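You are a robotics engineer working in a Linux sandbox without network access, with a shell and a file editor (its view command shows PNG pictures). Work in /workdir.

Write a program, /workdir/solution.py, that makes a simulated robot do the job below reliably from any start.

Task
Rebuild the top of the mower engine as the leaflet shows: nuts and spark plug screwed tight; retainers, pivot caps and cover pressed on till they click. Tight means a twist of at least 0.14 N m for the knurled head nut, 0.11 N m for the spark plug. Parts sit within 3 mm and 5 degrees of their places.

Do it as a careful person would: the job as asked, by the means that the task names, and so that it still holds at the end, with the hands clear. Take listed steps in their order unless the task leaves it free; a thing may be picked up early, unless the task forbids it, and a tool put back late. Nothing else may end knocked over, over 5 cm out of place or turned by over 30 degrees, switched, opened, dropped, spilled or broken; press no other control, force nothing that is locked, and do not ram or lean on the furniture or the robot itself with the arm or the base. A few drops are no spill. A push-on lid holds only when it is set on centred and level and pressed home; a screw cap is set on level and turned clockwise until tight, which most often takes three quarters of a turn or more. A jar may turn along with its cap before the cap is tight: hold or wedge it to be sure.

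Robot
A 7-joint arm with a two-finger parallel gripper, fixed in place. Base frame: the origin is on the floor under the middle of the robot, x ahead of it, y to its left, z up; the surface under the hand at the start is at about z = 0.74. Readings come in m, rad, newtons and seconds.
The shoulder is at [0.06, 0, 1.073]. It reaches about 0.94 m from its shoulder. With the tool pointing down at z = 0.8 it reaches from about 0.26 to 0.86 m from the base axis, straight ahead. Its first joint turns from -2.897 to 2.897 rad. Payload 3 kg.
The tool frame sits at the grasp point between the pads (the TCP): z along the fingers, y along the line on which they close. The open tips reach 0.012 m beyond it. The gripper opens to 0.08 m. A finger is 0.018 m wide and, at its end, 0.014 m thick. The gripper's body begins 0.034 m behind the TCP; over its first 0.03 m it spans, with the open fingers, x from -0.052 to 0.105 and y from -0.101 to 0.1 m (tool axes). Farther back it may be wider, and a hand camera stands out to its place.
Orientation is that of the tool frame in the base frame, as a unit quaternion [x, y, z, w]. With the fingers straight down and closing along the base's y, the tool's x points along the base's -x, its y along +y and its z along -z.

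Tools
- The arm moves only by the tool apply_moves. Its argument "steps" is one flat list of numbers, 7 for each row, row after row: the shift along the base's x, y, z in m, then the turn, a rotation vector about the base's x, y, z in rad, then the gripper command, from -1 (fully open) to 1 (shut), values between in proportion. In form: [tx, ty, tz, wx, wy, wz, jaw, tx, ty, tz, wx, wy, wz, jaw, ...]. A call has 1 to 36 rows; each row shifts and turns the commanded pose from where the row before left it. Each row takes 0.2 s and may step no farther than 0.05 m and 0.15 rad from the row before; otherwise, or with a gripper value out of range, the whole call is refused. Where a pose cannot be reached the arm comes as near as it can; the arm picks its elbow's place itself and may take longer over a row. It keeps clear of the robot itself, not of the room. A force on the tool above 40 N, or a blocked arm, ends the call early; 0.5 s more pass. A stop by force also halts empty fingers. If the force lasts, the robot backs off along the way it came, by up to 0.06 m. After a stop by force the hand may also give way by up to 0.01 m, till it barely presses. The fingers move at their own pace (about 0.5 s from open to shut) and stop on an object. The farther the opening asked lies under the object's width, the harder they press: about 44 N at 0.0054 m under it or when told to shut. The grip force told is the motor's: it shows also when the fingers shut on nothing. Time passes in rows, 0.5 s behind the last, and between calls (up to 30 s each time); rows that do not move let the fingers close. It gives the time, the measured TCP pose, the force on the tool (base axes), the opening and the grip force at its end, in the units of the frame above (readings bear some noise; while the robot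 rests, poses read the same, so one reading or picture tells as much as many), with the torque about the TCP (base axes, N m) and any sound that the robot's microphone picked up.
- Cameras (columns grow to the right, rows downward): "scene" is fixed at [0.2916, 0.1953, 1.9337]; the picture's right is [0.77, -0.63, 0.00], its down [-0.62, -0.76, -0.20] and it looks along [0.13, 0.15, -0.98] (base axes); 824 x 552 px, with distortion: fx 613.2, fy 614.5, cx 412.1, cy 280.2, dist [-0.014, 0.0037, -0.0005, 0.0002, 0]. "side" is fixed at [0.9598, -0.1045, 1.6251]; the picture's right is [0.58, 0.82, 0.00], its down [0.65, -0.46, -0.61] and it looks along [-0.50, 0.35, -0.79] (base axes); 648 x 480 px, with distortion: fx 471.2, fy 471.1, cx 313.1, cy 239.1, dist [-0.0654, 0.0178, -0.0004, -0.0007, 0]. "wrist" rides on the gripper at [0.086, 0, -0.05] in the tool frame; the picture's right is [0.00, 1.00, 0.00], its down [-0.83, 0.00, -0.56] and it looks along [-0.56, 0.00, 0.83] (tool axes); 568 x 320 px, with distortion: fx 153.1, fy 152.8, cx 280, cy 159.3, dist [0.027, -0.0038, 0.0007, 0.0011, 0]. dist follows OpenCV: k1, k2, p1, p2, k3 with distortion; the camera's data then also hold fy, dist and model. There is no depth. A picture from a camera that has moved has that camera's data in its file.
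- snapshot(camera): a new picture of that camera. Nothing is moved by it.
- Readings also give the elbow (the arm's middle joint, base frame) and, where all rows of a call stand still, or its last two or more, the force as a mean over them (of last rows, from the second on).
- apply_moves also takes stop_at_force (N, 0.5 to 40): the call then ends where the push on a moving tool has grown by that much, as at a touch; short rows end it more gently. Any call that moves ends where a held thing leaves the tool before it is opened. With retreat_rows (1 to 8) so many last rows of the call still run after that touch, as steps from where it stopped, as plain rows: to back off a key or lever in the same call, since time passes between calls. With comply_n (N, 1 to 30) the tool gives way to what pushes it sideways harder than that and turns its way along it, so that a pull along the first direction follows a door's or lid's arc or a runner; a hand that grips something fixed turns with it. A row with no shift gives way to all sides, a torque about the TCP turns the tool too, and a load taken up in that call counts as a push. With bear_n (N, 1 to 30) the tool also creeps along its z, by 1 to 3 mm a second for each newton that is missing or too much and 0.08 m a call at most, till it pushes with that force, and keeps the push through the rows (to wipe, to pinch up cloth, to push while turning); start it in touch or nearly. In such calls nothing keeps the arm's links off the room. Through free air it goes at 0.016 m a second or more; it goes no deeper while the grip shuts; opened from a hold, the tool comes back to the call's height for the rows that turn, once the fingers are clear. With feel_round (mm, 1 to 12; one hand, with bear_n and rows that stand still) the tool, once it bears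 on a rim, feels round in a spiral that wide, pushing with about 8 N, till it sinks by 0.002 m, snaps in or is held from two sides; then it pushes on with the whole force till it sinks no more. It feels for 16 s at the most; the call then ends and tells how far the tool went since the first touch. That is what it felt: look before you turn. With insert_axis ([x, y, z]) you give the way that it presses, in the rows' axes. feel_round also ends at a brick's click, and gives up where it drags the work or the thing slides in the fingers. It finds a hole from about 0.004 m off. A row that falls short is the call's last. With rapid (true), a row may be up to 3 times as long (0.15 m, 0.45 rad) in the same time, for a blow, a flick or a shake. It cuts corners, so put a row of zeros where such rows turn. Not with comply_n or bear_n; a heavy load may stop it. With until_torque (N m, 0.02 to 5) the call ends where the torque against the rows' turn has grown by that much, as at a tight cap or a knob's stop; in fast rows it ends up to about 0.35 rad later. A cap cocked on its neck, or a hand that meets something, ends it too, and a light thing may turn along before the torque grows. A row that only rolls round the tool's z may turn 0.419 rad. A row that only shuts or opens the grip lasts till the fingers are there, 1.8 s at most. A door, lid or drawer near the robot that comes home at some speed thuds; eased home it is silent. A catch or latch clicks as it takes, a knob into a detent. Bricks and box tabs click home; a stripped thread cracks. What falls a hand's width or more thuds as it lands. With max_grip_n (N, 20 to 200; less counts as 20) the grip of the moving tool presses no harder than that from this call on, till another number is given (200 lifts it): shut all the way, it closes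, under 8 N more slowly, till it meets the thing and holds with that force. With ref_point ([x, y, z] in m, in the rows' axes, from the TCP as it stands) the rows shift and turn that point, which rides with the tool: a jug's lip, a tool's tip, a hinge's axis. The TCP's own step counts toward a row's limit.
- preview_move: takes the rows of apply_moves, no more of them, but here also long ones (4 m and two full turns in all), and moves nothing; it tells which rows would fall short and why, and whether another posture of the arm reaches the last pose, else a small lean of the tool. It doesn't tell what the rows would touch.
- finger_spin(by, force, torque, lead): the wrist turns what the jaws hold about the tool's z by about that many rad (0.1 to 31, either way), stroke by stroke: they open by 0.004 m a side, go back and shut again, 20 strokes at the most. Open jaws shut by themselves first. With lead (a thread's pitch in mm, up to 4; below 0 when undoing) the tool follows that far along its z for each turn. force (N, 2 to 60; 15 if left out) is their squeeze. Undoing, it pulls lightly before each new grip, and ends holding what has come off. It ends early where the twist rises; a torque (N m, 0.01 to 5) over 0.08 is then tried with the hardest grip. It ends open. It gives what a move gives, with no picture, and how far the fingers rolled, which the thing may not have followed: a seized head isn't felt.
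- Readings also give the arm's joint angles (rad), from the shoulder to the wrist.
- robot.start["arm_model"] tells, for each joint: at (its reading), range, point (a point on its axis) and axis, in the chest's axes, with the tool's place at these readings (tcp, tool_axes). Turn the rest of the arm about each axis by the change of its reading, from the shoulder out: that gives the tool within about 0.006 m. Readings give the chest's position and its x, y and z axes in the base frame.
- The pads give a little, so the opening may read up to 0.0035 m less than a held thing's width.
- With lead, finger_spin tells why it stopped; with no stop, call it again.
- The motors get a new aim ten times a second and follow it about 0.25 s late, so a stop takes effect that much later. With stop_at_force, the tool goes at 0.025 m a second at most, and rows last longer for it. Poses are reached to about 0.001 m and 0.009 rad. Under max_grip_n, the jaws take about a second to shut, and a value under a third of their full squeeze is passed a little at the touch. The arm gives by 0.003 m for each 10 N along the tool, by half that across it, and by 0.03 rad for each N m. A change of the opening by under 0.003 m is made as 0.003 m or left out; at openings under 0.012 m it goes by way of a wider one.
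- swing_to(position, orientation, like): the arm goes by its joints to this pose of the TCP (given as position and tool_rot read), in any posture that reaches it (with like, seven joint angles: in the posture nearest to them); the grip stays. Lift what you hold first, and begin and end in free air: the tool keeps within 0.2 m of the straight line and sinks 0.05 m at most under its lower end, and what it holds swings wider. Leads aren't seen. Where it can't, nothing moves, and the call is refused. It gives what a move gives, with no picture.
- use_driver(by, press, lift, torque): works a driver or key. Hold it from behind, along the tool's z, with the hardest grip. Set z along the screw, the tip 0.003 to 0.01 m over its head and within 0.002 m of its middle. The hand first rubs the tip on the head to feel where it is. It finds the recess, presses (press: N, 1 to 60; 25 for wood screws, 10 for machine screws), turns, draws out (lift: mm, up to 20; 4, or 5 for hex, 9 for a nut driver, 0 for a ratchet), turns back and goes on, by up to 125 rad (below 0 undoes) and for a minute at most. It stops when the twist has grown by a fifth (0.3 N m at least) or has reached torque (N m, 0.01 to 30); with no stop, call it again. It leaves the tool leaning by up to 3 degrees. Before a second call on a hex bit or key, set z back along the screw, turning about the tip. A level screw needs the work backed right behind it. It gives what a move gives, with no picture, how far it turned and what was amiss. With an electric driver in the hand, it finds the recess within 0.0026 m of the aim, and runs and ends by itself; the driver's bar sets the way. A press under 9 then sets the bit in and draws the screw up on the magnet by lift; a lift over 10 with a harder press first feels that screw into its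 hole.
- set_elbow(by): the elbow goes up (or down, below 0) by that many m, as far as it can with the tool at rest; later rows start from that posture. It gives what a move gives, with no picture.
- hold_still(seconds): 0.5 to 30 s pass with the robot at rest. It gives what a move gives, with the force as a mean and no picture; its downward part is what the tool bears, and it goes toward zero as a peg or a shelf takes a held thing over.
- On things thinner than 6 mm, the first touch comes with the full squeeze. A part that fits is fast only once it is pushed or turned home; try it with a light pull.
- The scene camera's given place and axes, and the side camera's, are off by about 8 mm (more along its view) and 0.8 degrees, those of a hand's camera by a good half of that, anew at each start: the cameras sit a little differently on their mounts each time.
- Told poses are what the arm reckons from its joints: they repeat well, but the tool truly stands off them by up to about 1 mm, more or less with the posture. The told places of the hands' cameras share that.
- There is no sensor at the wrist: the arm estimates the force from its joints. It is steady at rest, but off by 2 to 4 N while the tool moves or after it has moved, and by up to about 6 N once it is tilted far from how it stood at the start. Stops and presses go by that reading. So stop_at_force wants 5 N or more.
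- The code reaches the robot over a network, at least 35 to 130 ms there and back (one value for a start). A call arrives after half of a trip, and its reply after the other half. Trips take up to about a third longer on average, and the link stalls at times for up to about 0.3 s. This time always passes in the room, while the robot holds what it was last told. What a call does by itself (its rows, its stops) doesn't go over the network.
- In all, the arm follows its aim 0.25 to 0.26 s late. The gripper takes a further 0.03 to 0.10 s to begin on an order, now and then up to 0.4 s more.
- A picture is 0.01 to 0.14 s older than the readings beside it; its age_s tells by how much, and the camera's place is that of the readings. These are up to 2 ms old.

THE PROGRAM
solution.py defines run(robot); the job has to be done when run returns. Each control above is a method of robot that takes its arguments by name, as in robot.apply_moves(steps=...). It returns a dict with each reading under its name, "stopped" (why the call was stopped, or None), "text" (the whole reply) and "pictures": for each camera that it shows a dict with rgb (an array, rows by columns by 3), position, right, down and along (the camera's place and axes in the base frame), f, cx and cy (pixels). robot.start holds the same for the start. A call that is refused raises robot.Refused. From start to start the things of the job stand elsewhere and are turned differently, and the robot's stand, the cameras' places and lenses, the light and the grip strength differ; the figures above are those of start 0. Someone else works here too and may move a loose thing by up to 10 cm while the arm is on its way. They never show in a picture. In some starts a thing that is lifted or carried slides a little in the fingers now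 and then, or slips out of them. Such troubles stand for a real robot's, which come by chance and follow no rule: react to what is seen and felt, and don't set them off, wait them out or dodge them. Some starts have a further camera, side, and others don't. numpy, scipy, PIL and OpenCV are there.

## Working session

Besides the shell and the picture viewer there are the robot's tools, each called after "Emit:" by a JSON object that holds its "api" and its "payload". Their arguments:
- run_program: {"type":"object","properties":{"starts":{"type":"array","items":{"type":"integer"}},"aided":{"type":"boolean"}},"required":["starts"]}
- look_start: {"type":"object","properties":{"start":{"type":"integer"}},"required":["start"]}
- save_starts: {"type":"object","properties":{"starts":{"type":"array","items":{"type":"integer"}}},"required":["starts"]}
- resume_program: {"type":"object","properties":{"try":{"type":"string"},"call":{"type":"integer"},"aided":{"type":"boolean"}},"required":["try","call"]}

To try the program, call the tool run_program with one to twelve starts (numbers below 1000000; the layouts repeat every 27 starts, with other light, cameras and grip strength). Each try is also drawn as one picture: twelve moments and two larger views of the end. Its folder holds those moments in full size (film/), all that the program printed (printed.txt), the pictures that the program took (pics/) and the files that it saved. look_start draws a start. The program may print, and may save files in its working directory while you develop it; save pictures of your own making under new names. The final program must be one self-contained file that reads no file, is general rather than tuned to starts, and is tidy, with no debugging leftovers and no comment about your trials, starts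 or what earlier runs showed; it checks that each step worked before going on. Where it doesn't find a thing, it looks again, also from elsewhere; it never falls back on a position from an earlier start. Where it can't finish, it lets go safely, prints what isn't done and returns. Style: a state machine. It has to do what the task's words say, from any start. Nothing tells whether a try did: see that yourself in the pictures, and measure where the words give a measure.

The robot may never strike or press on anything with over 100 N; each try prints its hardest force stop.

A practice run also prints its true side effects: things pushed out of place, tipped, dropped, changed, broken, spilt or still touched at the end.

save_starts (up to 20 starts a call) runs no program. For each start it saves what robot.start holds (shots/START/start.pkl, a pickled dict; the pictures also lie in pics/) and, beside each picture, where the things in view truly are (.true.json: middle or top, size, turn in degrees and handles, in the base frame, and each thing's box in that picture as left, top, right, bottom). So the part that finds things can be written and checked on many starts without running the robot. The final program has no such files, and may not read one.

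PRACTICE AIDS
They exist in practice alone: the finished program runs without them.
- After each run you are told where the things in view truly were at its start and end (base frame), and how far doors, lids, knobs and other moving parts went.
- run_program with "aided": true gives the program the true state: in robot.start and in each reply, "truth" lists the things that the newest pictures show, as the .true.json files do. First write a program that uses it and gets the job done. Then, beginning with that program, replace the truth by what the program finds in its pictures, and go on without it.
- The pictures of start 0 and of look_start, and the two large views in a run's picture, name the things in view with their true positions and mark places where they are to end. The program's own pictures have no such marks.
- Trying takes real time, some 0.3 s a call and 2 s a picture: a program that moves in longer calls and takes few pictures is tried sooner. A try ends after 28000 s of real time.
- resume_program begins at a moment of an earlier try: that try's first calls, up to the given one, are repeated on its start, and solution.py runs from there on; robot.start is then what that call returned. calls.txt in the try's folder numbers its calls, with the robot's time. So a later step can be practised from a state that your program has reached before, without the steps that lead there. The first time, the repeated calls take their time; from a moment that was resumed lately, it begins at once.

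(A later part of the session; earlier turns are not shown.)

```bash
cd /workdir; cat src/g_arm.py src/h_plan.py
```

```text
# ------------------------------------------------------------------------------------------------
# Moving
# ------------------------------------------------------------------------------------------------

def between(a, b, step, angle):
    """Evenly spaced poses from a (left out) to b, at most step (mm) and angle apart."""
    shift, twist = b.p - a.p, rotvec(b.R @ a.R.T)
    count = int(np.ceil(max(np.linalg.norm(shift) / (step * MM), np.linalg.norm(twist) / angle, 1e-6)))
    return [Pose(a.p + shift * k / count, turn(twist, k / count) @ a.R) for k in range(1, count + 1)]


class Arm:
    """The robot's controls in terms of poses and millimetres, and its latest readings."""

    SHUT = 0.0

    def __init__(self, robot):
        self.robot = robot
        self.chain = Chain(robot.start)
        self.mount = np.zeros(6)
        self.read(robot.start)
        self.aim, self.aim_known = self.pose, False
        self.opening = min(self.gap, 80.0) if robot.start["grip_force"] < 3 else self.SHUT
        self.eye = self.pose.inverse() @ View(robot.snapshot(camera="wrist")["pictures"]["wrist"]).told

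    def read(self, reply):
        self.reply, self.chain.effort = reply, 0
        self.pose = Pose(reply["position"], Rotation.from_quat(reply["tool_rot"]).as_matrix())
        self.joints = np.array(reply["joint angles"])
        self.gap = reply["finger_gap"] / MM
        self.force = np.array(reply.get("mean force", reply["ft_force"]))
        self.twist = reply["wrist_torque"][2]
        self.stopped = reply["stopped"]
        self.stalled = "torque grew" in str(self.stopped)
        self.dropped = "left the tool" in str(self.stopped)
        self.snapped = any(word in str(reply.get("heard", "")) for word in ("snap", "click"))

    def send(self, stops, **options):
        """Runs one row for each (pose, opening); False if the robot stopped short."""
        for first in range(0, len(stops), 36):
            steps = []
            for pose, opening in stops[first:first + 36]:
                steps += [*(pose.p - self.aim.p), *rotvec(pose.R @ self.aim.R.T), 1 - opening / 40]
                self.aim, self.opening = pose, opening
            try:
                self.read(self.robot.apply_moves(steps=[float(v) for v in steps], **options))
            except self.robot.Refused as refusal:
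                self.aim, self.aim_known = self.pose, False
                raise Trouble(f"a move was refused ({refusal})") from refusal
            if self.stopped or "bear_n" in options:
                self.aim, self.aim_known = self.pose, False
            if self.stopped:
                return False
        return True

    def follow(self, poses, step=40.0, **options):
        """Goes along straight lines through the poses; False if the robot stopped short."""
        rows = [self.aim]
        for pose in poses:
            rows += between(rows[-1], pose, step, 0.14) + [pose]
        return self.send([(pose, self.opening) for pose in rows[1:] + rows[-1:]], **options)

    def glide(self, *poses, step=40.0):
        """Goes through free air."""
        if not self.follow(poses, step):
            raise Trouble("the arm was stopped on its way")
        self.learn()

    def learn(self):
        """Learns from the readings of a free tool where the commanded pose stands."""
        shift, twist = self.pose.p - self.aim.p, rotvec(self.pose.R @ self.aim.R.T)
        if np.linalg.norm(shift) > 20 * MM:
            self.aim = self.pose
            raise Trouble("the arm fell short of its goal")
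        gain = 0.4 if self.aim_known and np.linalg.norm(shift) < 2 * MM else 1.0
        self.aim = Pose(self.aim.p + gain * shift, turn(twist, gain) @ self.aim.R)
        self.aim_known = True

    def settle(self, pose, step=40.0):
        """Glides to the pose and corrects what is left."""
        for _ in range(3):
            self.glide(pose, step=step)
            if (np.linalg.norm(self.pose.p - pose.p) < 0.55 * MM
                    and np.linalg.norm(rotvec(self.pose.R @ pose.R.T)) < 0.009):
                break

    def touch(self, pose, newtons=6.0, careful=100.0):
        """Goes toward the pose, most slowly for the last stretch (mm); True if it met something."""
        left = self.aim.p - pose.p
        near = pose.shifted(left * min(1, careful * MM / (np.linalg.norm(left) + 1e-9)))
        rows = between(self.aim, near, 5, 0.1) + between(near, pose, 2.4, 0.1) + [pose] * 2
        return not self.send([(row, self.opening) for row in rows], stop_at_force=newtons)

    def press(self, newtons, rows=10, **options):
        """Bears on the work along the fingers; True if it was heard to click home."""
        self.send([(self.aim, self.opening)] * rows, bear_n=newtons, **options)
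        return self.snapped

    def rolls(self, start, angle, opening):
        """Rows that turn an upright tool about its own axis and let it come to rest."""
        count = int(abs(angle) / 0.4) + 1
        return [(start.spun(angle * min(k, count) / count), opening) for k in range(1, count + 2)]

    def centred(self, pose):
        """The pose, shifted toward where the fixed thing between the jaws has drawn the tool."""
        across = self.pose.R[:, 1] * [1, 1, 0]
        return pose.shifted(across * (across @ (self.pose.p - pose.p)) / 2)

    def swing(self, pose, joints):
        """Goes to the pose by the joints; False if the robot finds no way."""
        try:
            self.read(self.robot.swing_to(
                position=pose.p.tolist(), orientation=Rotation.from_matrix(pose.R).as_quat().tolist(),
                like=joints.tolist()))
        except self.robot.Refused:
            return False
        self.aim, self.aim_known = self.pose, False
        if self.stopped:
            raise Trouble("a swing was stopped")
        return True

    def grip(self, opening, **options):
        self.send([(self.aim, float(np.clip(opening, 0, 80)))], **options)

    def look(self):
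        picture = self.robot.snapshot(camera="wrist")["pictures"]["wrist"]
        return View(picture, self.mount, self.pose, self.gap)

    def viewpoint(self, target, yaw, pitch, distance):
        """The tool pose that has the target in the middle of the picture, distance (mm) away."""
        R = pointing(yaw, pitch)
        return Pose(target - R @ self.eye(0, 0, distance), R)


# ------------------------------------------------------------------------------------------------
# Grasps
# ------------------------------------------------------------------------------------------------

@dataclass(eq=False)
class Grasp:
    tool: Pose          # the tool in the thing's frame before the jaws close ...
    held: Pose          # ... and after they have pulled the thing straight
    width: float
    opening: float
    cost: float = 0.0


@dataclass
class Seat:
    """A place where the jaws can close on a thing, in the frame of its patch on the table."""
    width: float
    tips: float         # height of the finger tips, and the highest that still gives a hold
    highest: float
    yaws: tuple
    ys: tuple = (0,)
    spare: float = 9.0
    skew: float = 0.0   # degrees by which the closing jaws may turn the thing
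    cost: float = 0.0

    def grasp(self, kind, y, yaw, pitch, skew=0.0, roll=0.0, aside=0.0, spare=None):
        opening = min(self.width / np.cos(skew) + 18 * abs(np.tan(skew)) + (spare or self.spare), 80)
        along = np.clip(pitch / (6 * DEG), -3.5, 3.5)
        height = max(self.tips, 2 + (9 - abs(along)) * np.sin(abs(pitch))
                     + (opening / 2 + 14 + abs(aside)) * np.sin(abs(roll)))
        if height + self.width / 2 * np.sin(abs(roll)) > self.highest:
            return None
        frame = kind.rest.inverse() @ at(0, y, height)
        held = frame @ at(R=pointing(yaw, pitch)) @ at(-along, 0, -12)
        tool = (frame @ at(R=pointing(yaw + skew, pitch) @ turn([1, 0, 0], roll))
                @ at(-along, aside, -12))
        return Grasp(tool, held, self.width, opening,
                     self.cost + (abs(pitch) / 2 + abs(skew) / 3 + abs(roll)) / DEG + abs(y - self.ys[0]) / 3)


ANY_YAW, ACROSS, ALONG = tuple(range(0, 360, 15)), (90, 270), (0, 180)
SEATS = {
    HEAD: [Seat(59, 35.5, 40, ACROSS, (1,), 15)],
    COVER: [Seat(66.4, 38, 45, ACROSS, (0,), 14), Seat(18, 58, 63, ANY_YAW, spare=14, skew=8, cost=10)],
    ROCKER: [Seat(16, 2, 7, ACROSS, (0, -12, 12, -23, 23), skew=40),
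             Seat(66, 2, 7, ALONG, spare=14, skew=8, cost=10)],
    PLUG: [Seat(13, 3, 8.5, ACROSS, (-10, -20, -30, 33), 11, 35, 10), Seat(23, 3, 8.5, ACROSS, (12,), 9, 30, 10),
           Seat(70, 3, 8.5, ALONG, spare=10, cost=30)],
    ROD: [Seat(6, ROD_LENGTH - 14, ROD_LENGTH, ACROSS, spare=14),
          Seat(6, ROD_LENGTH - 14, ROD_LENGTH, ANY_YAW, spare=14, cost=15)],
    NUT: [Seat(18, 6, 13, ANY_YAW, spare=10, skew=8)],
    SPRING: [Seat(20, 11, 14, ANY_YAW, skew=8)],
    RETAINER: [Seat(20, 2, 5.8, ANY_YAW, skew=8)],
    CAP: [Seat(14.6, 7.5, 12, ANY_YAW, skew=8)],
}


def plain_grasps(kind, seats=None, pitches=(0, -10, 10, -20, 18, -30, -40)):
    grasps = [seat.grasp(kind, y, yaw * DEG, pitch * DEG) for seat in seats or SEATS[kind]
              for y in seat.ys for yaw in seat.yaws for pitch in pitches]
    return [grasp for grasp in grasps if grasp]


def mounting_grasps(kind):
    """The holds from which a thing can be put in its place."""
    if kind is PLUG:
        tools = [PLUG.rest.inverse() @ at(0, -13, 16.5, pointing(-90 * DEG, -pitch * DEG)) for pitch in (35, 42, 28)]
        return [Grasp(tool, tool, 13, 24, 7 * k) for k, tool in enumerate(tools)]
    if kind is ROD:
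        return plain_grasps(kind)
    return plain_grasps(kind, [replace(SEATS[kind][0], ys=SEATS[kind][0].ys[:1])], (0,))


def makeshift_grasps(kind, count=5000):
    """Many skewed, leant and lopsided holds, for moving a thing out of a tight corner."""
    dice, grasps = np.random.default_rng(0), []
    for seat in dice.choice(SEATS[kind], count):
        spare = dice.choice([6.0, seat.spare])
        grasps.append(seat.grasp(kind, dice.choice(seat.ys), dice.choice(seat.yaws) * DEG,
                                 dice.uniform(-50, 26) * DEG, dice.uniform(-1, 1) * seat.skew * DEG,
                                 dice.triangular(-16, 0, 16) * DEG * (kind not in (HEAD, COVER)),
                                 dice.uniform(-1, 1) * (spare / 2 - 2), spare))
    return [grasp for grasp in grasps if grasp]


def load_balls(thing):
    """Balls that cover a thing, in the frame in which its pose is given."""
    points = []
    for low, high, radius in thing.kind.boxes:
        ticks = [np.unique(np.linspace(a, b, int((b - a) / 16) + 2)) for a, b in zip(low, high)]
        points.append(lattice(*ticks, 0)[:, :3])
        points += [ring(*corner, radius, 6) for corner in lattice(*[t[[0, -1]] for t in ticks[:2]], ticks[2], 0)[:, :3]]
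    points = np.unique(np.vstack(points), axis=0)
    return np.c_[thing.pose.points(points) / MM, np.full(len(points), 4.0)]


# ------------------------------------------------------------------------------------------------
# Planning
# ------------------------------------------------------------------------------------------------

@dataclass
class Spot:
    """A tool pose with its posture, and the way from there up to where the arm can swing freely."""
    pose: Pose
    joints: np.ndarray
    way: list
    top_joints: np.ndarray


class Planner:
    """Knows where everything stands and finds ways for the arm that keep clear of it."""

    HOVER = 50.0
    SWIVELS = (0.0, 0.45, -0.45, 0.8, -0.8)

    def __init__(self, chain, table, things, care=6.0):
        self.chain, self.table, self.things = chain, table, things
        self.care = care    # the room that the hand's body is given; the arm gets twice as much
        foot = Pose(np.r_[chain.shoulder[:2], table])
        self.body = [Solid(foot, *upright(100, -100, 220)), Solid(foot, *upright(130, 220, 420))]

    def rate(self, poses, gap, but=(), load=None, seed=None, swivel=None):
        """The room (mm) to spare at each tool pose, below 0 if there is none, and the postures."""
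        solids = solids_of(thing for thing in self.things if thing not in but)
        balls = np.array([hand_balls(one, self.care) for one in np.atleast_1d(gap)])
        if load is not None:
            balls = np.concatenate([balls, load_balls(load)[None]], 1)
        radii = balls[0, :, 3]
        centres = (np.array([pose.p for pose in poses])[:, None]
                   + balls[..., :3] @ np.array([pose.R.T for pose in poses]) * MM)
        spare = room(solids + self.body, centres, radii)
        spare[((centres[..., 2] - self.table) / MM - radii).min(1) < -0.5] = -99
        q, some = np.zeros((len(poses), 7)), np.flatnonzero(spare > -10)
        if len(some):
            seed = None if seed is None else np.broadcast_to(seed, q.shape)[some]
            q[some], good = self.chain.solve([poses[k] for k in some], swivel, seed)
            centres, radii = self.chain.arm_balls(q[some])
            radii = radii + 2 * self.care
            good &= ((centres[..., 2] - self.table) / MM - radii).min(1) > 0
            spare[some] = np.where(good, np.minimum(spare[some], room(solids, centres, radii)), -99)
        return spare, q

    def passes(self, start, joints, poses, gap, but=(), load=None, margin=0.0):
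        """The posture at the end of straight lines through the poses, or None if they are barred."""
        path = [start]
        for pose in poses:
            path += between(path[-1], pose, 12, 0.1)
        rolls = np.cumsum([0] + [rotvec(a.R.T @ b.R)[2] for a, b in zip(path, path[1:])])
        spare, q = self.rate(path, gap, but, load, joints + np.outer(rolls, np.eye(7)[6]))
        smooth = abs(np.diff(q, axis=0)).max() < 0.5
        least = min(max(spare[0], -8) - 0.5, max(spare[-1] - 0.5, 0), margin)
        return q[-1] if smooth and spare[1:].min() >= least else None

    def way_up(self, pose, joints, gap, load=None):
        """A Spot for the pose, or None if there is no way from it up above everything."""
        balls = np.vstack([hand_balls(gap, self.care)] + ([] if load is None else [load_balls(load)]))
        azimuth, radius = self.chain.azimuth(pose.p), self.chain.radius(pose.p)
        lean = rotvec(pose.R @ pointing(bearing(pose.R)).T)
        tops = []
        for aside, wanted, upright_share in itertools.product(
                (0, 0.25, -0.25), (np.clip(radius, 0.38, 0.7), 0.62, 0.48), (0, 1)):
            R = turn(UP, aside) @ turn(lean, -upright_share) @ pose.R
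            height = self.table + (320 - ((balls[:, :3] @ R[2]) - balls[:, 3]).min()) * MM
            tops.append(Pose(np.r_[self.chain.shoulder[:2], max(height, pose.p[2])]
                             + wanted * heading(azimuth + aside), R))
        spare, _ = self.rate(tops, gap, (), load, joints)
        tops = [top for top, free in zip(tops, spare) if free > 0][:8]
        for shift in (0 * UP, 50 * UP, -50 * pose.R[:, 2], 120 * UP, -120 * pose.R[:, 2], 220 * UP):
            first = pose.shifted(shift * MM)
            halfway = self.passes(pose, joints, [first], gap, (), load)
            for top in tops if halfway is not None else ():
                end = self.passes(first, halfway, [top], gap, (), load)
                if end is not None and abs(end[2]) < max(1.4, abs(joints[2]) + 0.2):
                    return Spot(pose, joints, [first, top], end)
        return None

    def first(self, poses, gap, load=None, suits=None):
        """The Spot of the first of the tool poses that has room and whose posture suits, or None."""
        for swivel in self.SWIVELS:
            spare, q = self.rate(poses, gap, (), load, swivel=swivel)
            for k in np.flatnonzero(spare >= 0)[:24]:
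                spot = (suits is None or suits(poses[k], q[k])) and self.way_up(poses[k], q[k], gap, load)
                if spot:
                    return spot
        return None

    def grasps(self, thing, choice, but=()):
        """(grasp, posture) for those of the grasps that have room, the most promising first."""
        for swivel in self.SWIVELS:
            spare, q = self.rate([thing.pose @ grasp.tool for grasp in choice],
                                 [grasp.opening for grasp in choice], (thing, *but), swivel=swivel)
            cost = ([grasp.cost for grasp in choice] + 10 * np.maximum(abs(q[:, 6]) - 2.2, 0)
                    + 30 * np.maximum(1.0 - q[:, 3], 0) - 12 / self.care * np.minimum(spare, 8))
            yield from [(choice[k], q[k]) for k in np.argsort(cost) if spare[k] >= 0][:10]

    def approach(self, thing, grasp, joints, load=None):
        """The Spot from which the tool goes straight to the grasp and comes back, or None."""
        tool = thing.pose @ grasp.tool
        inward = -heading(self.chain.azimuth(tool.p))
        for back in (-tool.R[:, 2], UP, unit(UP + 0.5 * inward), unit(UP - 0.5 * inward)):
            hover = tool.shifted(back * self.HOVER * MM)
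            there = self.passes(tool, joints, [hover], grasp.opening, (thing,))
            if there is not None:
                spot = self.way_up(hover, there, grasp.opening, load)
                if spot:
                    return spot
        return None
```

```bash
cd /workdir; cat src/a_base.py src/e_parts.py src/f_find.py
```

```text
"""Rebuilds the top of a mower engine: gasket, head, nuts, plug, valve gear and cover.

Lengths are metres in the robot's base frame, except for the drawings of the parts and of the
hand, which are in millimetres. The engine's frame has its origin in the middle of the bore, +y
toward the push rod holes and +z up; the gasket and the head use the same frame.
"""
import itertools
from copy import copy
from dataclasses import dataclass, field, replace
from enum import Enum, auto

import cv2
import numpy as np
from scipy import ndimage
from scipy.spatial.transform import Rotation

MM = 1e-3
DEG = np.pi / 180
UP = np.array([0.0, 0.0, 1.0])


class Trouble(Exception):
    """A step did not work; the state machine decides what comes next."""


# ------------------------------------------------------------------------------------------------
# Poses
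# ------------------------------------------------------------------------------------------------

def turn(axis, angle):
    return Rotation.from_rotvec(np.multiply(axis, angle)).as_matrix()


def rotvec(matrix):
    return Rotation.from_matrix(matrix).as_rotvec()


def wrap(angle, period=2 * np.pi):
    return (angle + period / 2) % period - period / 2


def unit(v):
    return np.asarray(v, float) / (np.linalg.norm(v, axis=-1, keepdims=True) + 1e-12)


def heading(angle):
    return np.array([np.cos(angle), np.sin(angle), 0.0])


def pointing(yaw, pitch=0.0):
    """Tool axes with the camera looking toward yaw and the fingers leant that way by pitch."""
    return turn(UP, yaw) @ turn([0, -1, 0], pitch) @ np.diag([-1.0, 1.0, -1.0])


def bearing(R):
    """The yaw toward which the camera of a tool with these axes looks."""
    return Pose(UP, R @ pointing(0).T).yaw


class Pose:
    """A place p and axes R; pose(x, y, z) is the point with these local millimetres."""

    def __init__(self, p, R=np.eye(3)):
        self.p, self.R = np.array(p, float), np.array(R, float)

    @staticmethod
    def flat(x, y, z, yaw=0.0):
        return Pose([x, y, z], turn(UP, yaw))

    @property
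    def yaw(self):
        return np.arctan2(self.R[1, 0] - self.R[0, 1], self.R[0, 0] + self.R[1, 1])

    @property
    def tilt(self):
        return np.arccos(np.clip(self.R[2, 2], -1, 1))

    def __call__(self, x=0.0, y=0.0, z=0.0):
        return self.p + self.R @ [x, y, z] * MM

    def __matmul__(self, other):
        return Pose(self.p + self.R @ other.p, self.R @ other.R)

    def inverse(self):
        return Pose(-self.R.T @ self.p, self.R.T)

    def points(self, local):
        return self.p + np.asarray(local) @ self.R.T * MM

    def local(self, points):
        return (np.asarray(points) - self.p) @ self.R / MM

    def shifted(self, shift):
        return Pose(self.p + shift, self.R)

    def raised(self, millimetres):
        return self.shifted(UP * millimetres * MM)

    def moved(self, x=0.0, y=0.0, z=0.0, yaw=0.0):
        return Pose(self(x, y, z), self.R @ turn(UP, yaw))

    def level(self):
        return Pose(self.p, turn(UP, self.yaw))

    def spun(self, angle, about=None):
        """Turned about the upright line through a point, or through its own place."""
        about = self.p if about is None else about
        return Pose(about + turn(UP, angle) @ (self.p - about), turn(UP, angle) @ self.R)


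def apart(a, b):
    """Horizontal distance in millimetres."""
    return float(np.linalg.norm((np.asarray(a) - b)[:2])) / MM


# ------------------------------------------------------------------------------------------------
# The engine and its parts. Round parts have their origin at the foot of their axis; the block,
# the gasket and the head have it on their top face.
# ------------------------------------------------------------------------------------------------

TABLE_GUESS = 0.74
DECK = 160.0        # the block's top face over the table
STUDS = [(-48, 33), (48, 33), (48, -33), (-48, -33)]
SIDES = (16, -16)   # x of the two valves, rocker posts and push rods
POST_Y, ROD_Y, PLUG_Y = 27, 54, -34
ROD_LENGTH = 126


def deck_drawing(eye):
    return np.vstack([frame(-60, 60, -49, 69, 0, 12, 10), circle(0, 0, 0, 18.5, 20, 1)]
                     + [circle(x, ROD_Y, 0, 3.5, 8, 1) for x in SIDES]
                     + [flanks(x, y, 3.7, 8, 40, eye, 4) for x, y in STUDS])


def gasket_drawing(eye):
    holes = np.vstack([circle(0, 0, 0, 33, 24, 0)] + [circle(x, y, 0, 4.4, 8, 0) for x, y in STUDS]
                      + [circle(x, ROD_Y, 0, 4.2, 6, 0) for x in SIDES])
    holes[:, 3:6] *= -1
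    rows = np.vstack([rounded(-60, 60, -49, 69, 0, 12, 10), holes])
    rows[np.sum(rows[:, 3:6] * (eye - rows[:, :3]), 1) > 0, 2] = -1.5
    return rows


def stand_drawing(eye):
    return np.vstack([frame(30, 40, -40, 60, -1.5, 2, 12, -1), frame(-40, -30, -40, 60, -1.5, 2, 12, -1),
                      line((-28, 2, -8.5), (28, 2, -8.5), (0, -1, 0), 8, -1),
                      line((-28, 18, -8.5), (28, 18, -8.5), (0, 1, 0), 8, -1)])


def head_drawing(eye):
    return np.vstack([frame(-60, 60, -49, 67, 0, 12, 8), circle(0, PLUG_Y, 0, 7.2, 14, 1),
                      frame(-29.5, 29.5, -13.5, 67.5, 10, 3, 6)]
                     + [circle(x, y, 0, 4.35, 8, 1) for x, y in STUDS])


def silhouette(*bodies, spacing=3.0, marks=()):
    return lambda eye: np.vstack([outline(bodies, eye, spacing), *marks])


def holder_drawing(eye):
    return np.vstack([frame(-80, 80, -30, 30, 23, 2, 8), circle(-55, 0, 23, 7, 16, 1)])


def leaflet_drawing(eye):
    return np.vstack([line((-210, 0, 3), (210, 0, 3), (0, -1, 0), 30, 0)]
                     + [line((x, 10, 17), (x, 75, 130), (np.sign(x), 0, 0), 10, 0) for x in (-216, 216)])


def upright(radius, bottom, top, x=0, y=0):
    return (x, y, bottom), (x, y, top), radius


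def box(x0, x1, y0, y1, z0, z1, corner=0):
    return (x0 + corner, y0 + corner, z0), (x1 - corner, y1 - corner, z1), corner


def at(x=0.0, y=0.0, z=0.0, R=np.eye(3)):
    return Pose(np.array([x, y, z]) * MM, R)


@dataclass(eq=False)
class Kind:
    name: str
    count: int
    drawing: object
    boxes: list             # (low corner, high corner, swelling) of the solids that cover it
    colour: str = ""        # its patch of colour as it lies on the table: half sizes and height
    half: tuple = ()
    level: float = 8.0
    rest: Pose = field(default_factory=at)      # its frame in that of the patch, on the table
    ways: int = 1           # in how many ways round the patch can be read

    @property
    def round(self):
        return len(self.half) == 1

    @property
    def core(self):
        """Points round its largest solid, a little inside it."""
        low, high, radius = max(self.boxes, key=lambda b: np.prod(np.subtract(b[1], b[0]) + [2 * b[2], 2 * b[2], 0]))
        return np.vstack([ring(*corner, max(radius - 1.5, 0), 8) for corner in box_points(low, high)])


BLOCK = Kind("block", 1, deck_drawing,
             [box(-122, 122, -84, 108, -160, -148), box(-78, 90, -68, 78, -148, -50, 10),
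              box(-62, 62, -52, 72, -50, 0, 10), box(-115, 130, -8, 18, -113, -87)]
             + [upright(4, 0, 44, x, y) for x, y in STUDS])
LEAFLET = Kind("leaflet", 1, leaflet_drawing,
               [box(-218, 218, 15.2 * k - 3, 190, 26.6 * k, 26.6 * k + 27) for k in range(10)])
HEAD = Kind("head", 1, head_drawing,
            [box(-60, 60, -49, 69, -34, 0, 10), box(-29.5, 29.5, -13.5, 67.5, 0, 10)]
            + [upright(r, z0, z1, x, y) for x in SIDES
               for y, r, z0, z1 in ((POST_Y, 6.4, 0, 30), (POST_Y, 3.75, 30, 46), (0, 4.5, 0, 29))],
            "grey", (60, 59), 34, at(0, -9, 34), 4)
GASKET = Kind("gasket", 1, gasket_drawing, [box(-60, 60, -49, 69, -1.5, 0, 10)],
              "copper", (60, 59), 15, at(0, -10, 15.3), 4)
STAND = Kind("gasket's stand", 1, stand_drawing, [box(-50, 60, -42, 62, -15.3, -1.5)])
COVER = Kind("cover", 1, silhouette(slab(-33.2, 33.2, -44.4, 44.4, 0, 55, 2), spacing=6),
             [box(-33.2, 33.2, -44.4, 44.4, 0, 55), upright(9, 55, 69)], "black", (33, 44), 45, ways=4)
HOLDER = Kind("rod holder", 1, holder_drawing, [box(-80, 80, -30, 30, 0, 23)],
              "pale", (80, 30), 23, ways=2)
ROD = Kind("push rod", 2, silhouette(turned((3, 25), (3, ROD_LENGTH)), spacing=5),
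           [upright(3, 0, ROD_LENGTH)])
ROCKER_BODY = np.vstack([box_points((-x, -y, 0), (x, y, z)) for x, y, z in (
    (8, 10, 9), (7.7, 20, 7), (7.4, 29.4, 4.2), (6.2, 32, 3.4), (3.6, 33, 3))])
ROCKER = Kind("rocker", 2, silhouette(ROCKER_BODY, spacing=4),
              [box(-8, 8, -33, 33, 0, 10)], "black", (8, 33))
PLUG = Kind("spark plug", 1,
            silhouette(turned((6.5, 0), (6.5, 12)), turned((9, 12), (9, 17)), turned((10.8, 17), (10.8, 32)),
                       turned((6.7, 32), (5.7, 62)), turned((3, 62), (3, 70))),
            [upright(6.5, 0, 12), upright(11.5, 12, 32), upright(6.7, 32, 70)],
            "grey", (8, 33), 10, at(0, 35, 10, turn([1, 0, 0], 90 * DEG)), 2)
NUT = Kind("nut", 4, silhouette(turned((10, 0), (10, 2.6)), turned((8.8, 2.6), (8.8, 17)),
                                marks=[circle(0, 0, 17.3, 4.2, 12, 1)]),
           [upright(10, 0, 18)], "brass", (9.5,))
SPRING = Kind("spring", 2, silhouette(turned((8.6, 0), (9.6, 1), (9.6, 19), (8.6, 20))),
              [upright(10, 0, 20)], "blue", (10,))
RETAINER = Kind("retainer", 2, silhouette(turned((9.8, 0), (10.1, 8)), marks=[circle(0, 0, 8, 3, 10, 1)]),
                [upright(10, 0, 8)], "grey", (10.5,))
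CAP = Kind("pivot cap", 2, silhouette(turned((5.8, 0), (5.8, 6.2)),
                                      turned((7.2, 6.2), (7.2, 14), (6.5, 14.8)), spacing=2.5),
           [upright(7.3, 0, 15.5)], "red", (7.3,))
LOOSE = (HEAD, GASKET, COVER, ROCKER, PLUG, NUT, SPRING, CAP, RETAINER)


@dataclass(eq=False)
class Thing:
    kind: Kind
    pose: Pose

    @property
    def solids(self):
        return [Solid(self.pose, *shape) for shape in self.kind.boxes]

    @property
    def patch(self):
        return self.pose @ self.kind.rest.inverse()


def solids_of(things):
    return [solid for thing in things for solid in thing.solids]


# ------------------------------------------------------------------------------------------------
# Finding things
# ------------------------------------------------------------------------------------------------

def find_deck(view, table):
    """The pose of the block's top face, known by the dark disc of its piston, or None."""
    sheet = Sheet([view], np.r_[view.camera.p[:2], table + DECK * MM], 460, 2.0)
    light = sheet.blend(lambda v: v.tint[..., 2])
    radius = np.linalg.norm(sheet.offsets(45), axis=-1)
    disc = radius < 46
    pattern = np.interp(radius, [17, 20, 31, 35], [-1.0, -0.55, -0.55, 0.0])
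    pattern = np.float32((pattern - pattern[disc].mean()) * disc)
    mean, seen = sheet.mean(light, disc)
    spread = np.maximum(sheet.mean(light ** 2, disc)[0] - mean ** 2, 0) + 1e-3
    score = cv2.filter2D(light, -1, pattern) / np.sqrt(spread * np.sum(pattern ** 2) * disc.sum())
    score *= (seen > 0.99) & (sheet.mean(sheet.share("grey", "black"), disc)[0] > 0.8)
    if score.max() < 0.6:
        return None
    middle = sheet.point(*np.unravel_index(score.argmax(), score.shape))
    poses = [Pose.flat(*middle, yaw * DEG) for yaw in range(0, 360, 3)]
    rows = np.vstack([frame(-60, 60, -49, 69, 0, 12, 10)] + [circle(x, ROD_Y, 0, 3.5, 8, 1) for x in SIDES])
    found = fit([view], deck_drawing, poses[np.argmax(contrast(view, poses, rows))], FLAT_ANY_HEIGHT)
    return found.pose if found.match > 0.5 else None


class Table:
    """The table's top within reach: all but stretches without wood that are wider than any part."""

    def __init__(self, views, deck, shoulder):
        self.top = deck(z=-DECK)[2]
        self.sheet = Sheet(views, deck(z=-DECK), 800, 4.0, Thing(BLOCK, deck).solids)
        bare = self.sheet.share("wood", "shade", "pale") < 0.5
        wide = ndimage.distance_transform_edt(bare, self.sheet.step) > 75
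        self.inland = np.minimum(ndimage.distance_transform_edt(~wide, self.sheet.step) - 75,
                                 980 - np.linalg.norm((self.sheet.points - shoulder)[..., :2], axis=-1) / MM)

    def margin(self, points):
        """How far (mm) the points lie inside the table's top."""
        cells = (np.asarray(points) - self.sheet.middle)[..., :2] / MM / self.sheet.step
        return ndimage.map_coordinates(self.inland, np.moveaxis(cells + self.sheet.size // 2, -1, 0),
                                       order=1, cval=-1)


def find_leaflet(table, deck):
    """The leaflet on its stand, known by the long edge between its paper and the table, or None."""
    sheet = table.sheet
    allowed = np.all(abs(deck.local(sheet.points) - [0, 175, -DECK]) < [550, 275, 1], -1)
    paper, wood = sheet.share("grey", "black"), sheet.share("wood", "shade", "pale")
    offsets, found = sheet.offsets(250), []
    for yaw in deck.yaw + np.arange(-45, 46, 2) * DEG:
        x, y, _ = np.moveaxis(offsets @ turn(UP, yaw), -1, 0)
        score = (allowed * sheet.mean(paper, (abs(x) < 212) & (abs(y - 16) < 12))[0]
                 * sheet.mean(wood, (abs(x) < 216) & (abs(y + 12) < 8))[0]
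                 * (1 + sheet.mean(wood, (abs(abs(x) - 232) < 10) & (abs(y - 6) < 10))[0]) / 2)
        found.append((score.max(), Pose(sheet.point(*np.unravel_index(score.argmax(), score.shape)),
                                        turn(UP, yaw))))
    score, pose = max(found, key=lambda pair: pair[0])
    return Thing(LEAFLET, fit(sheet.views, leaflet_drawing, pose, FLAT).pose) if score > 0.55 else None


def patches(sheet, kind, table):
    """(score, pose on the table) where a patch of the kind's colour and shape stands out."""
    own, wood = sheet.share(kind.colour), sheet.share("wood", "shade", "pale")
    allowed = table.margin(sheet.points) > 8
    margin = 2 + 0.1 * min(kind.half)
    offsets = sheet.offsets(np.linalg.norm(kind.half) + 3 * margin + 6)
    best, best_yaw = np.zeros_like(own), np.zeros_like(own)
    for yaw in [0] if kind.round else np.arange(0, np.pi, min(12 * DEG, 8 / max(kind.half))):
        local = abs(offsets @ turn(UP, yaw))[..., :2]
        out = np.linalg.norm(local, axis=-1) - kind.half if kind.round else (local - kind.half).max(-1)
        inner, outer = (out < -margin / 2) & (out > -22), (out > margin) & (out < 2 * margin + 4)
        inside, seen = sheet.mean(own, inner)
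        score = ((inside - sheet.mean(own, outer)[0]) * (seen > 0.5) * allowed
                 * np.interp(sheet.mean(wood, outer)[0], [0.4, 0.72], [0, 1]))
        best_yaw[score > best] = yaw
        best = np.maximum(best, score)
    for _ in range(kind.count + 2):
        cell = np.unravel_index(best.argmax(), best.shape)
        if best[cell] > 0.35:
            yield best[cell], Pose.flat(*sheet.point(*cell)[:2], table.top, best_yaw[cell])
        cv2.circle(best, (int(cell[1]), int(cell[0])), int(max(*kind.half, 16) / sheet.step), 0, -1)


def nearest_views(views, point, hiding, count):
    """The closest few views that have the point in sight."""
    clear = [view for view in views
             if view.sample(view.clear_of(hiding), view.pixels(point[None]))[0] > 0.99]
    return sorted(clear, key=lambda view: np.linalg.norm(view.camera.p - point))[:count]


def find_things(views, wanted, known, table, middle, half):
    """Things lying on the table round middle, beside the known ones; wanted has counts by kind."""
    found = []
    for kind, count in wanted.items():
        hiding = solids_of(known + found)
        sheet = Sheet(views, np.r_[middle[:2], table.top + kind.level * MM], half,
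                      2.5 if min(kind.half) < 12 else 5.0, hiding)
        rated = []
        for score, patch in patches(sheet, kind, table):
            pose = patch @ kind.rest
            near = nearest_views(views, patch(z=kind.level), hiding, 3)
            if near and not kind.round:
                best = pinpoint(near, Thing(kind, pose), 16 if kind is PLUG else 6)
                score, pose = score * min(best.match / 0.7, 1), best.pose
            rated.append((score, Thing(kind, pose)))
        rated.sort(key=lambda pair: -pair[0])
        found += [thing for score, thing in rated[:count] if score > 0.4]
    return found


def colour_share(view, thing):
    """How much of what shows inside the thing's outline has the thing's colour."""
    mask = np.zeros_like(view.open)
    view.paint(mask, thing.pose.points(thing.kind.core), 1.0)
    mask *= view.open
    return np.sum(mask * view.coloured(thing.kind.colour)) / (mask.sum() + 1)


def pinpoint(views, thing, reach=8):
    """The best fit of the thing's drawing within reach (mm) of where it is thought to be."""
    kind, fits = thing.kind, []
    shifts = lattice(*[np.arange(-reach, reach + 1, 1.0 if kind.round else 2.0)] * 2, (0,), 0)[:, :3]
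    slews = np.arange(-reach - 4, reach + 5, 4) * DEG if kind in (ROCKER, PLUG) else [0]
    for way in range(kind.ways if kind is not ROCKER else 1):
        patch = thing.patch.moved(yaw=2 * np.pi * way / kind.ways)
        slewed = [patch.moved(yaw=slew) @ kind.rest for slew in slews]
        poses = [pose.shifted(shift * MM) for pose in slewed for shift in shifts]
        score = sum(contrast(view, poses, kind.drawing((patch @ kind.rest).local(view.camera.p)), kind.colour)
                    for view in views)
        found = fit(views, kind.drawing, poses[np.argmax(score)], ROUND if kind.round else FLAT,
                    (3, 2, 1.5) if min(kind.half) < 12 else (6, 4, 3, 2, 1.5))
        fits.append((found.match + score.max() / len(views), found))
    return max(fits, key=lambda pair: pair[0])[1]
```

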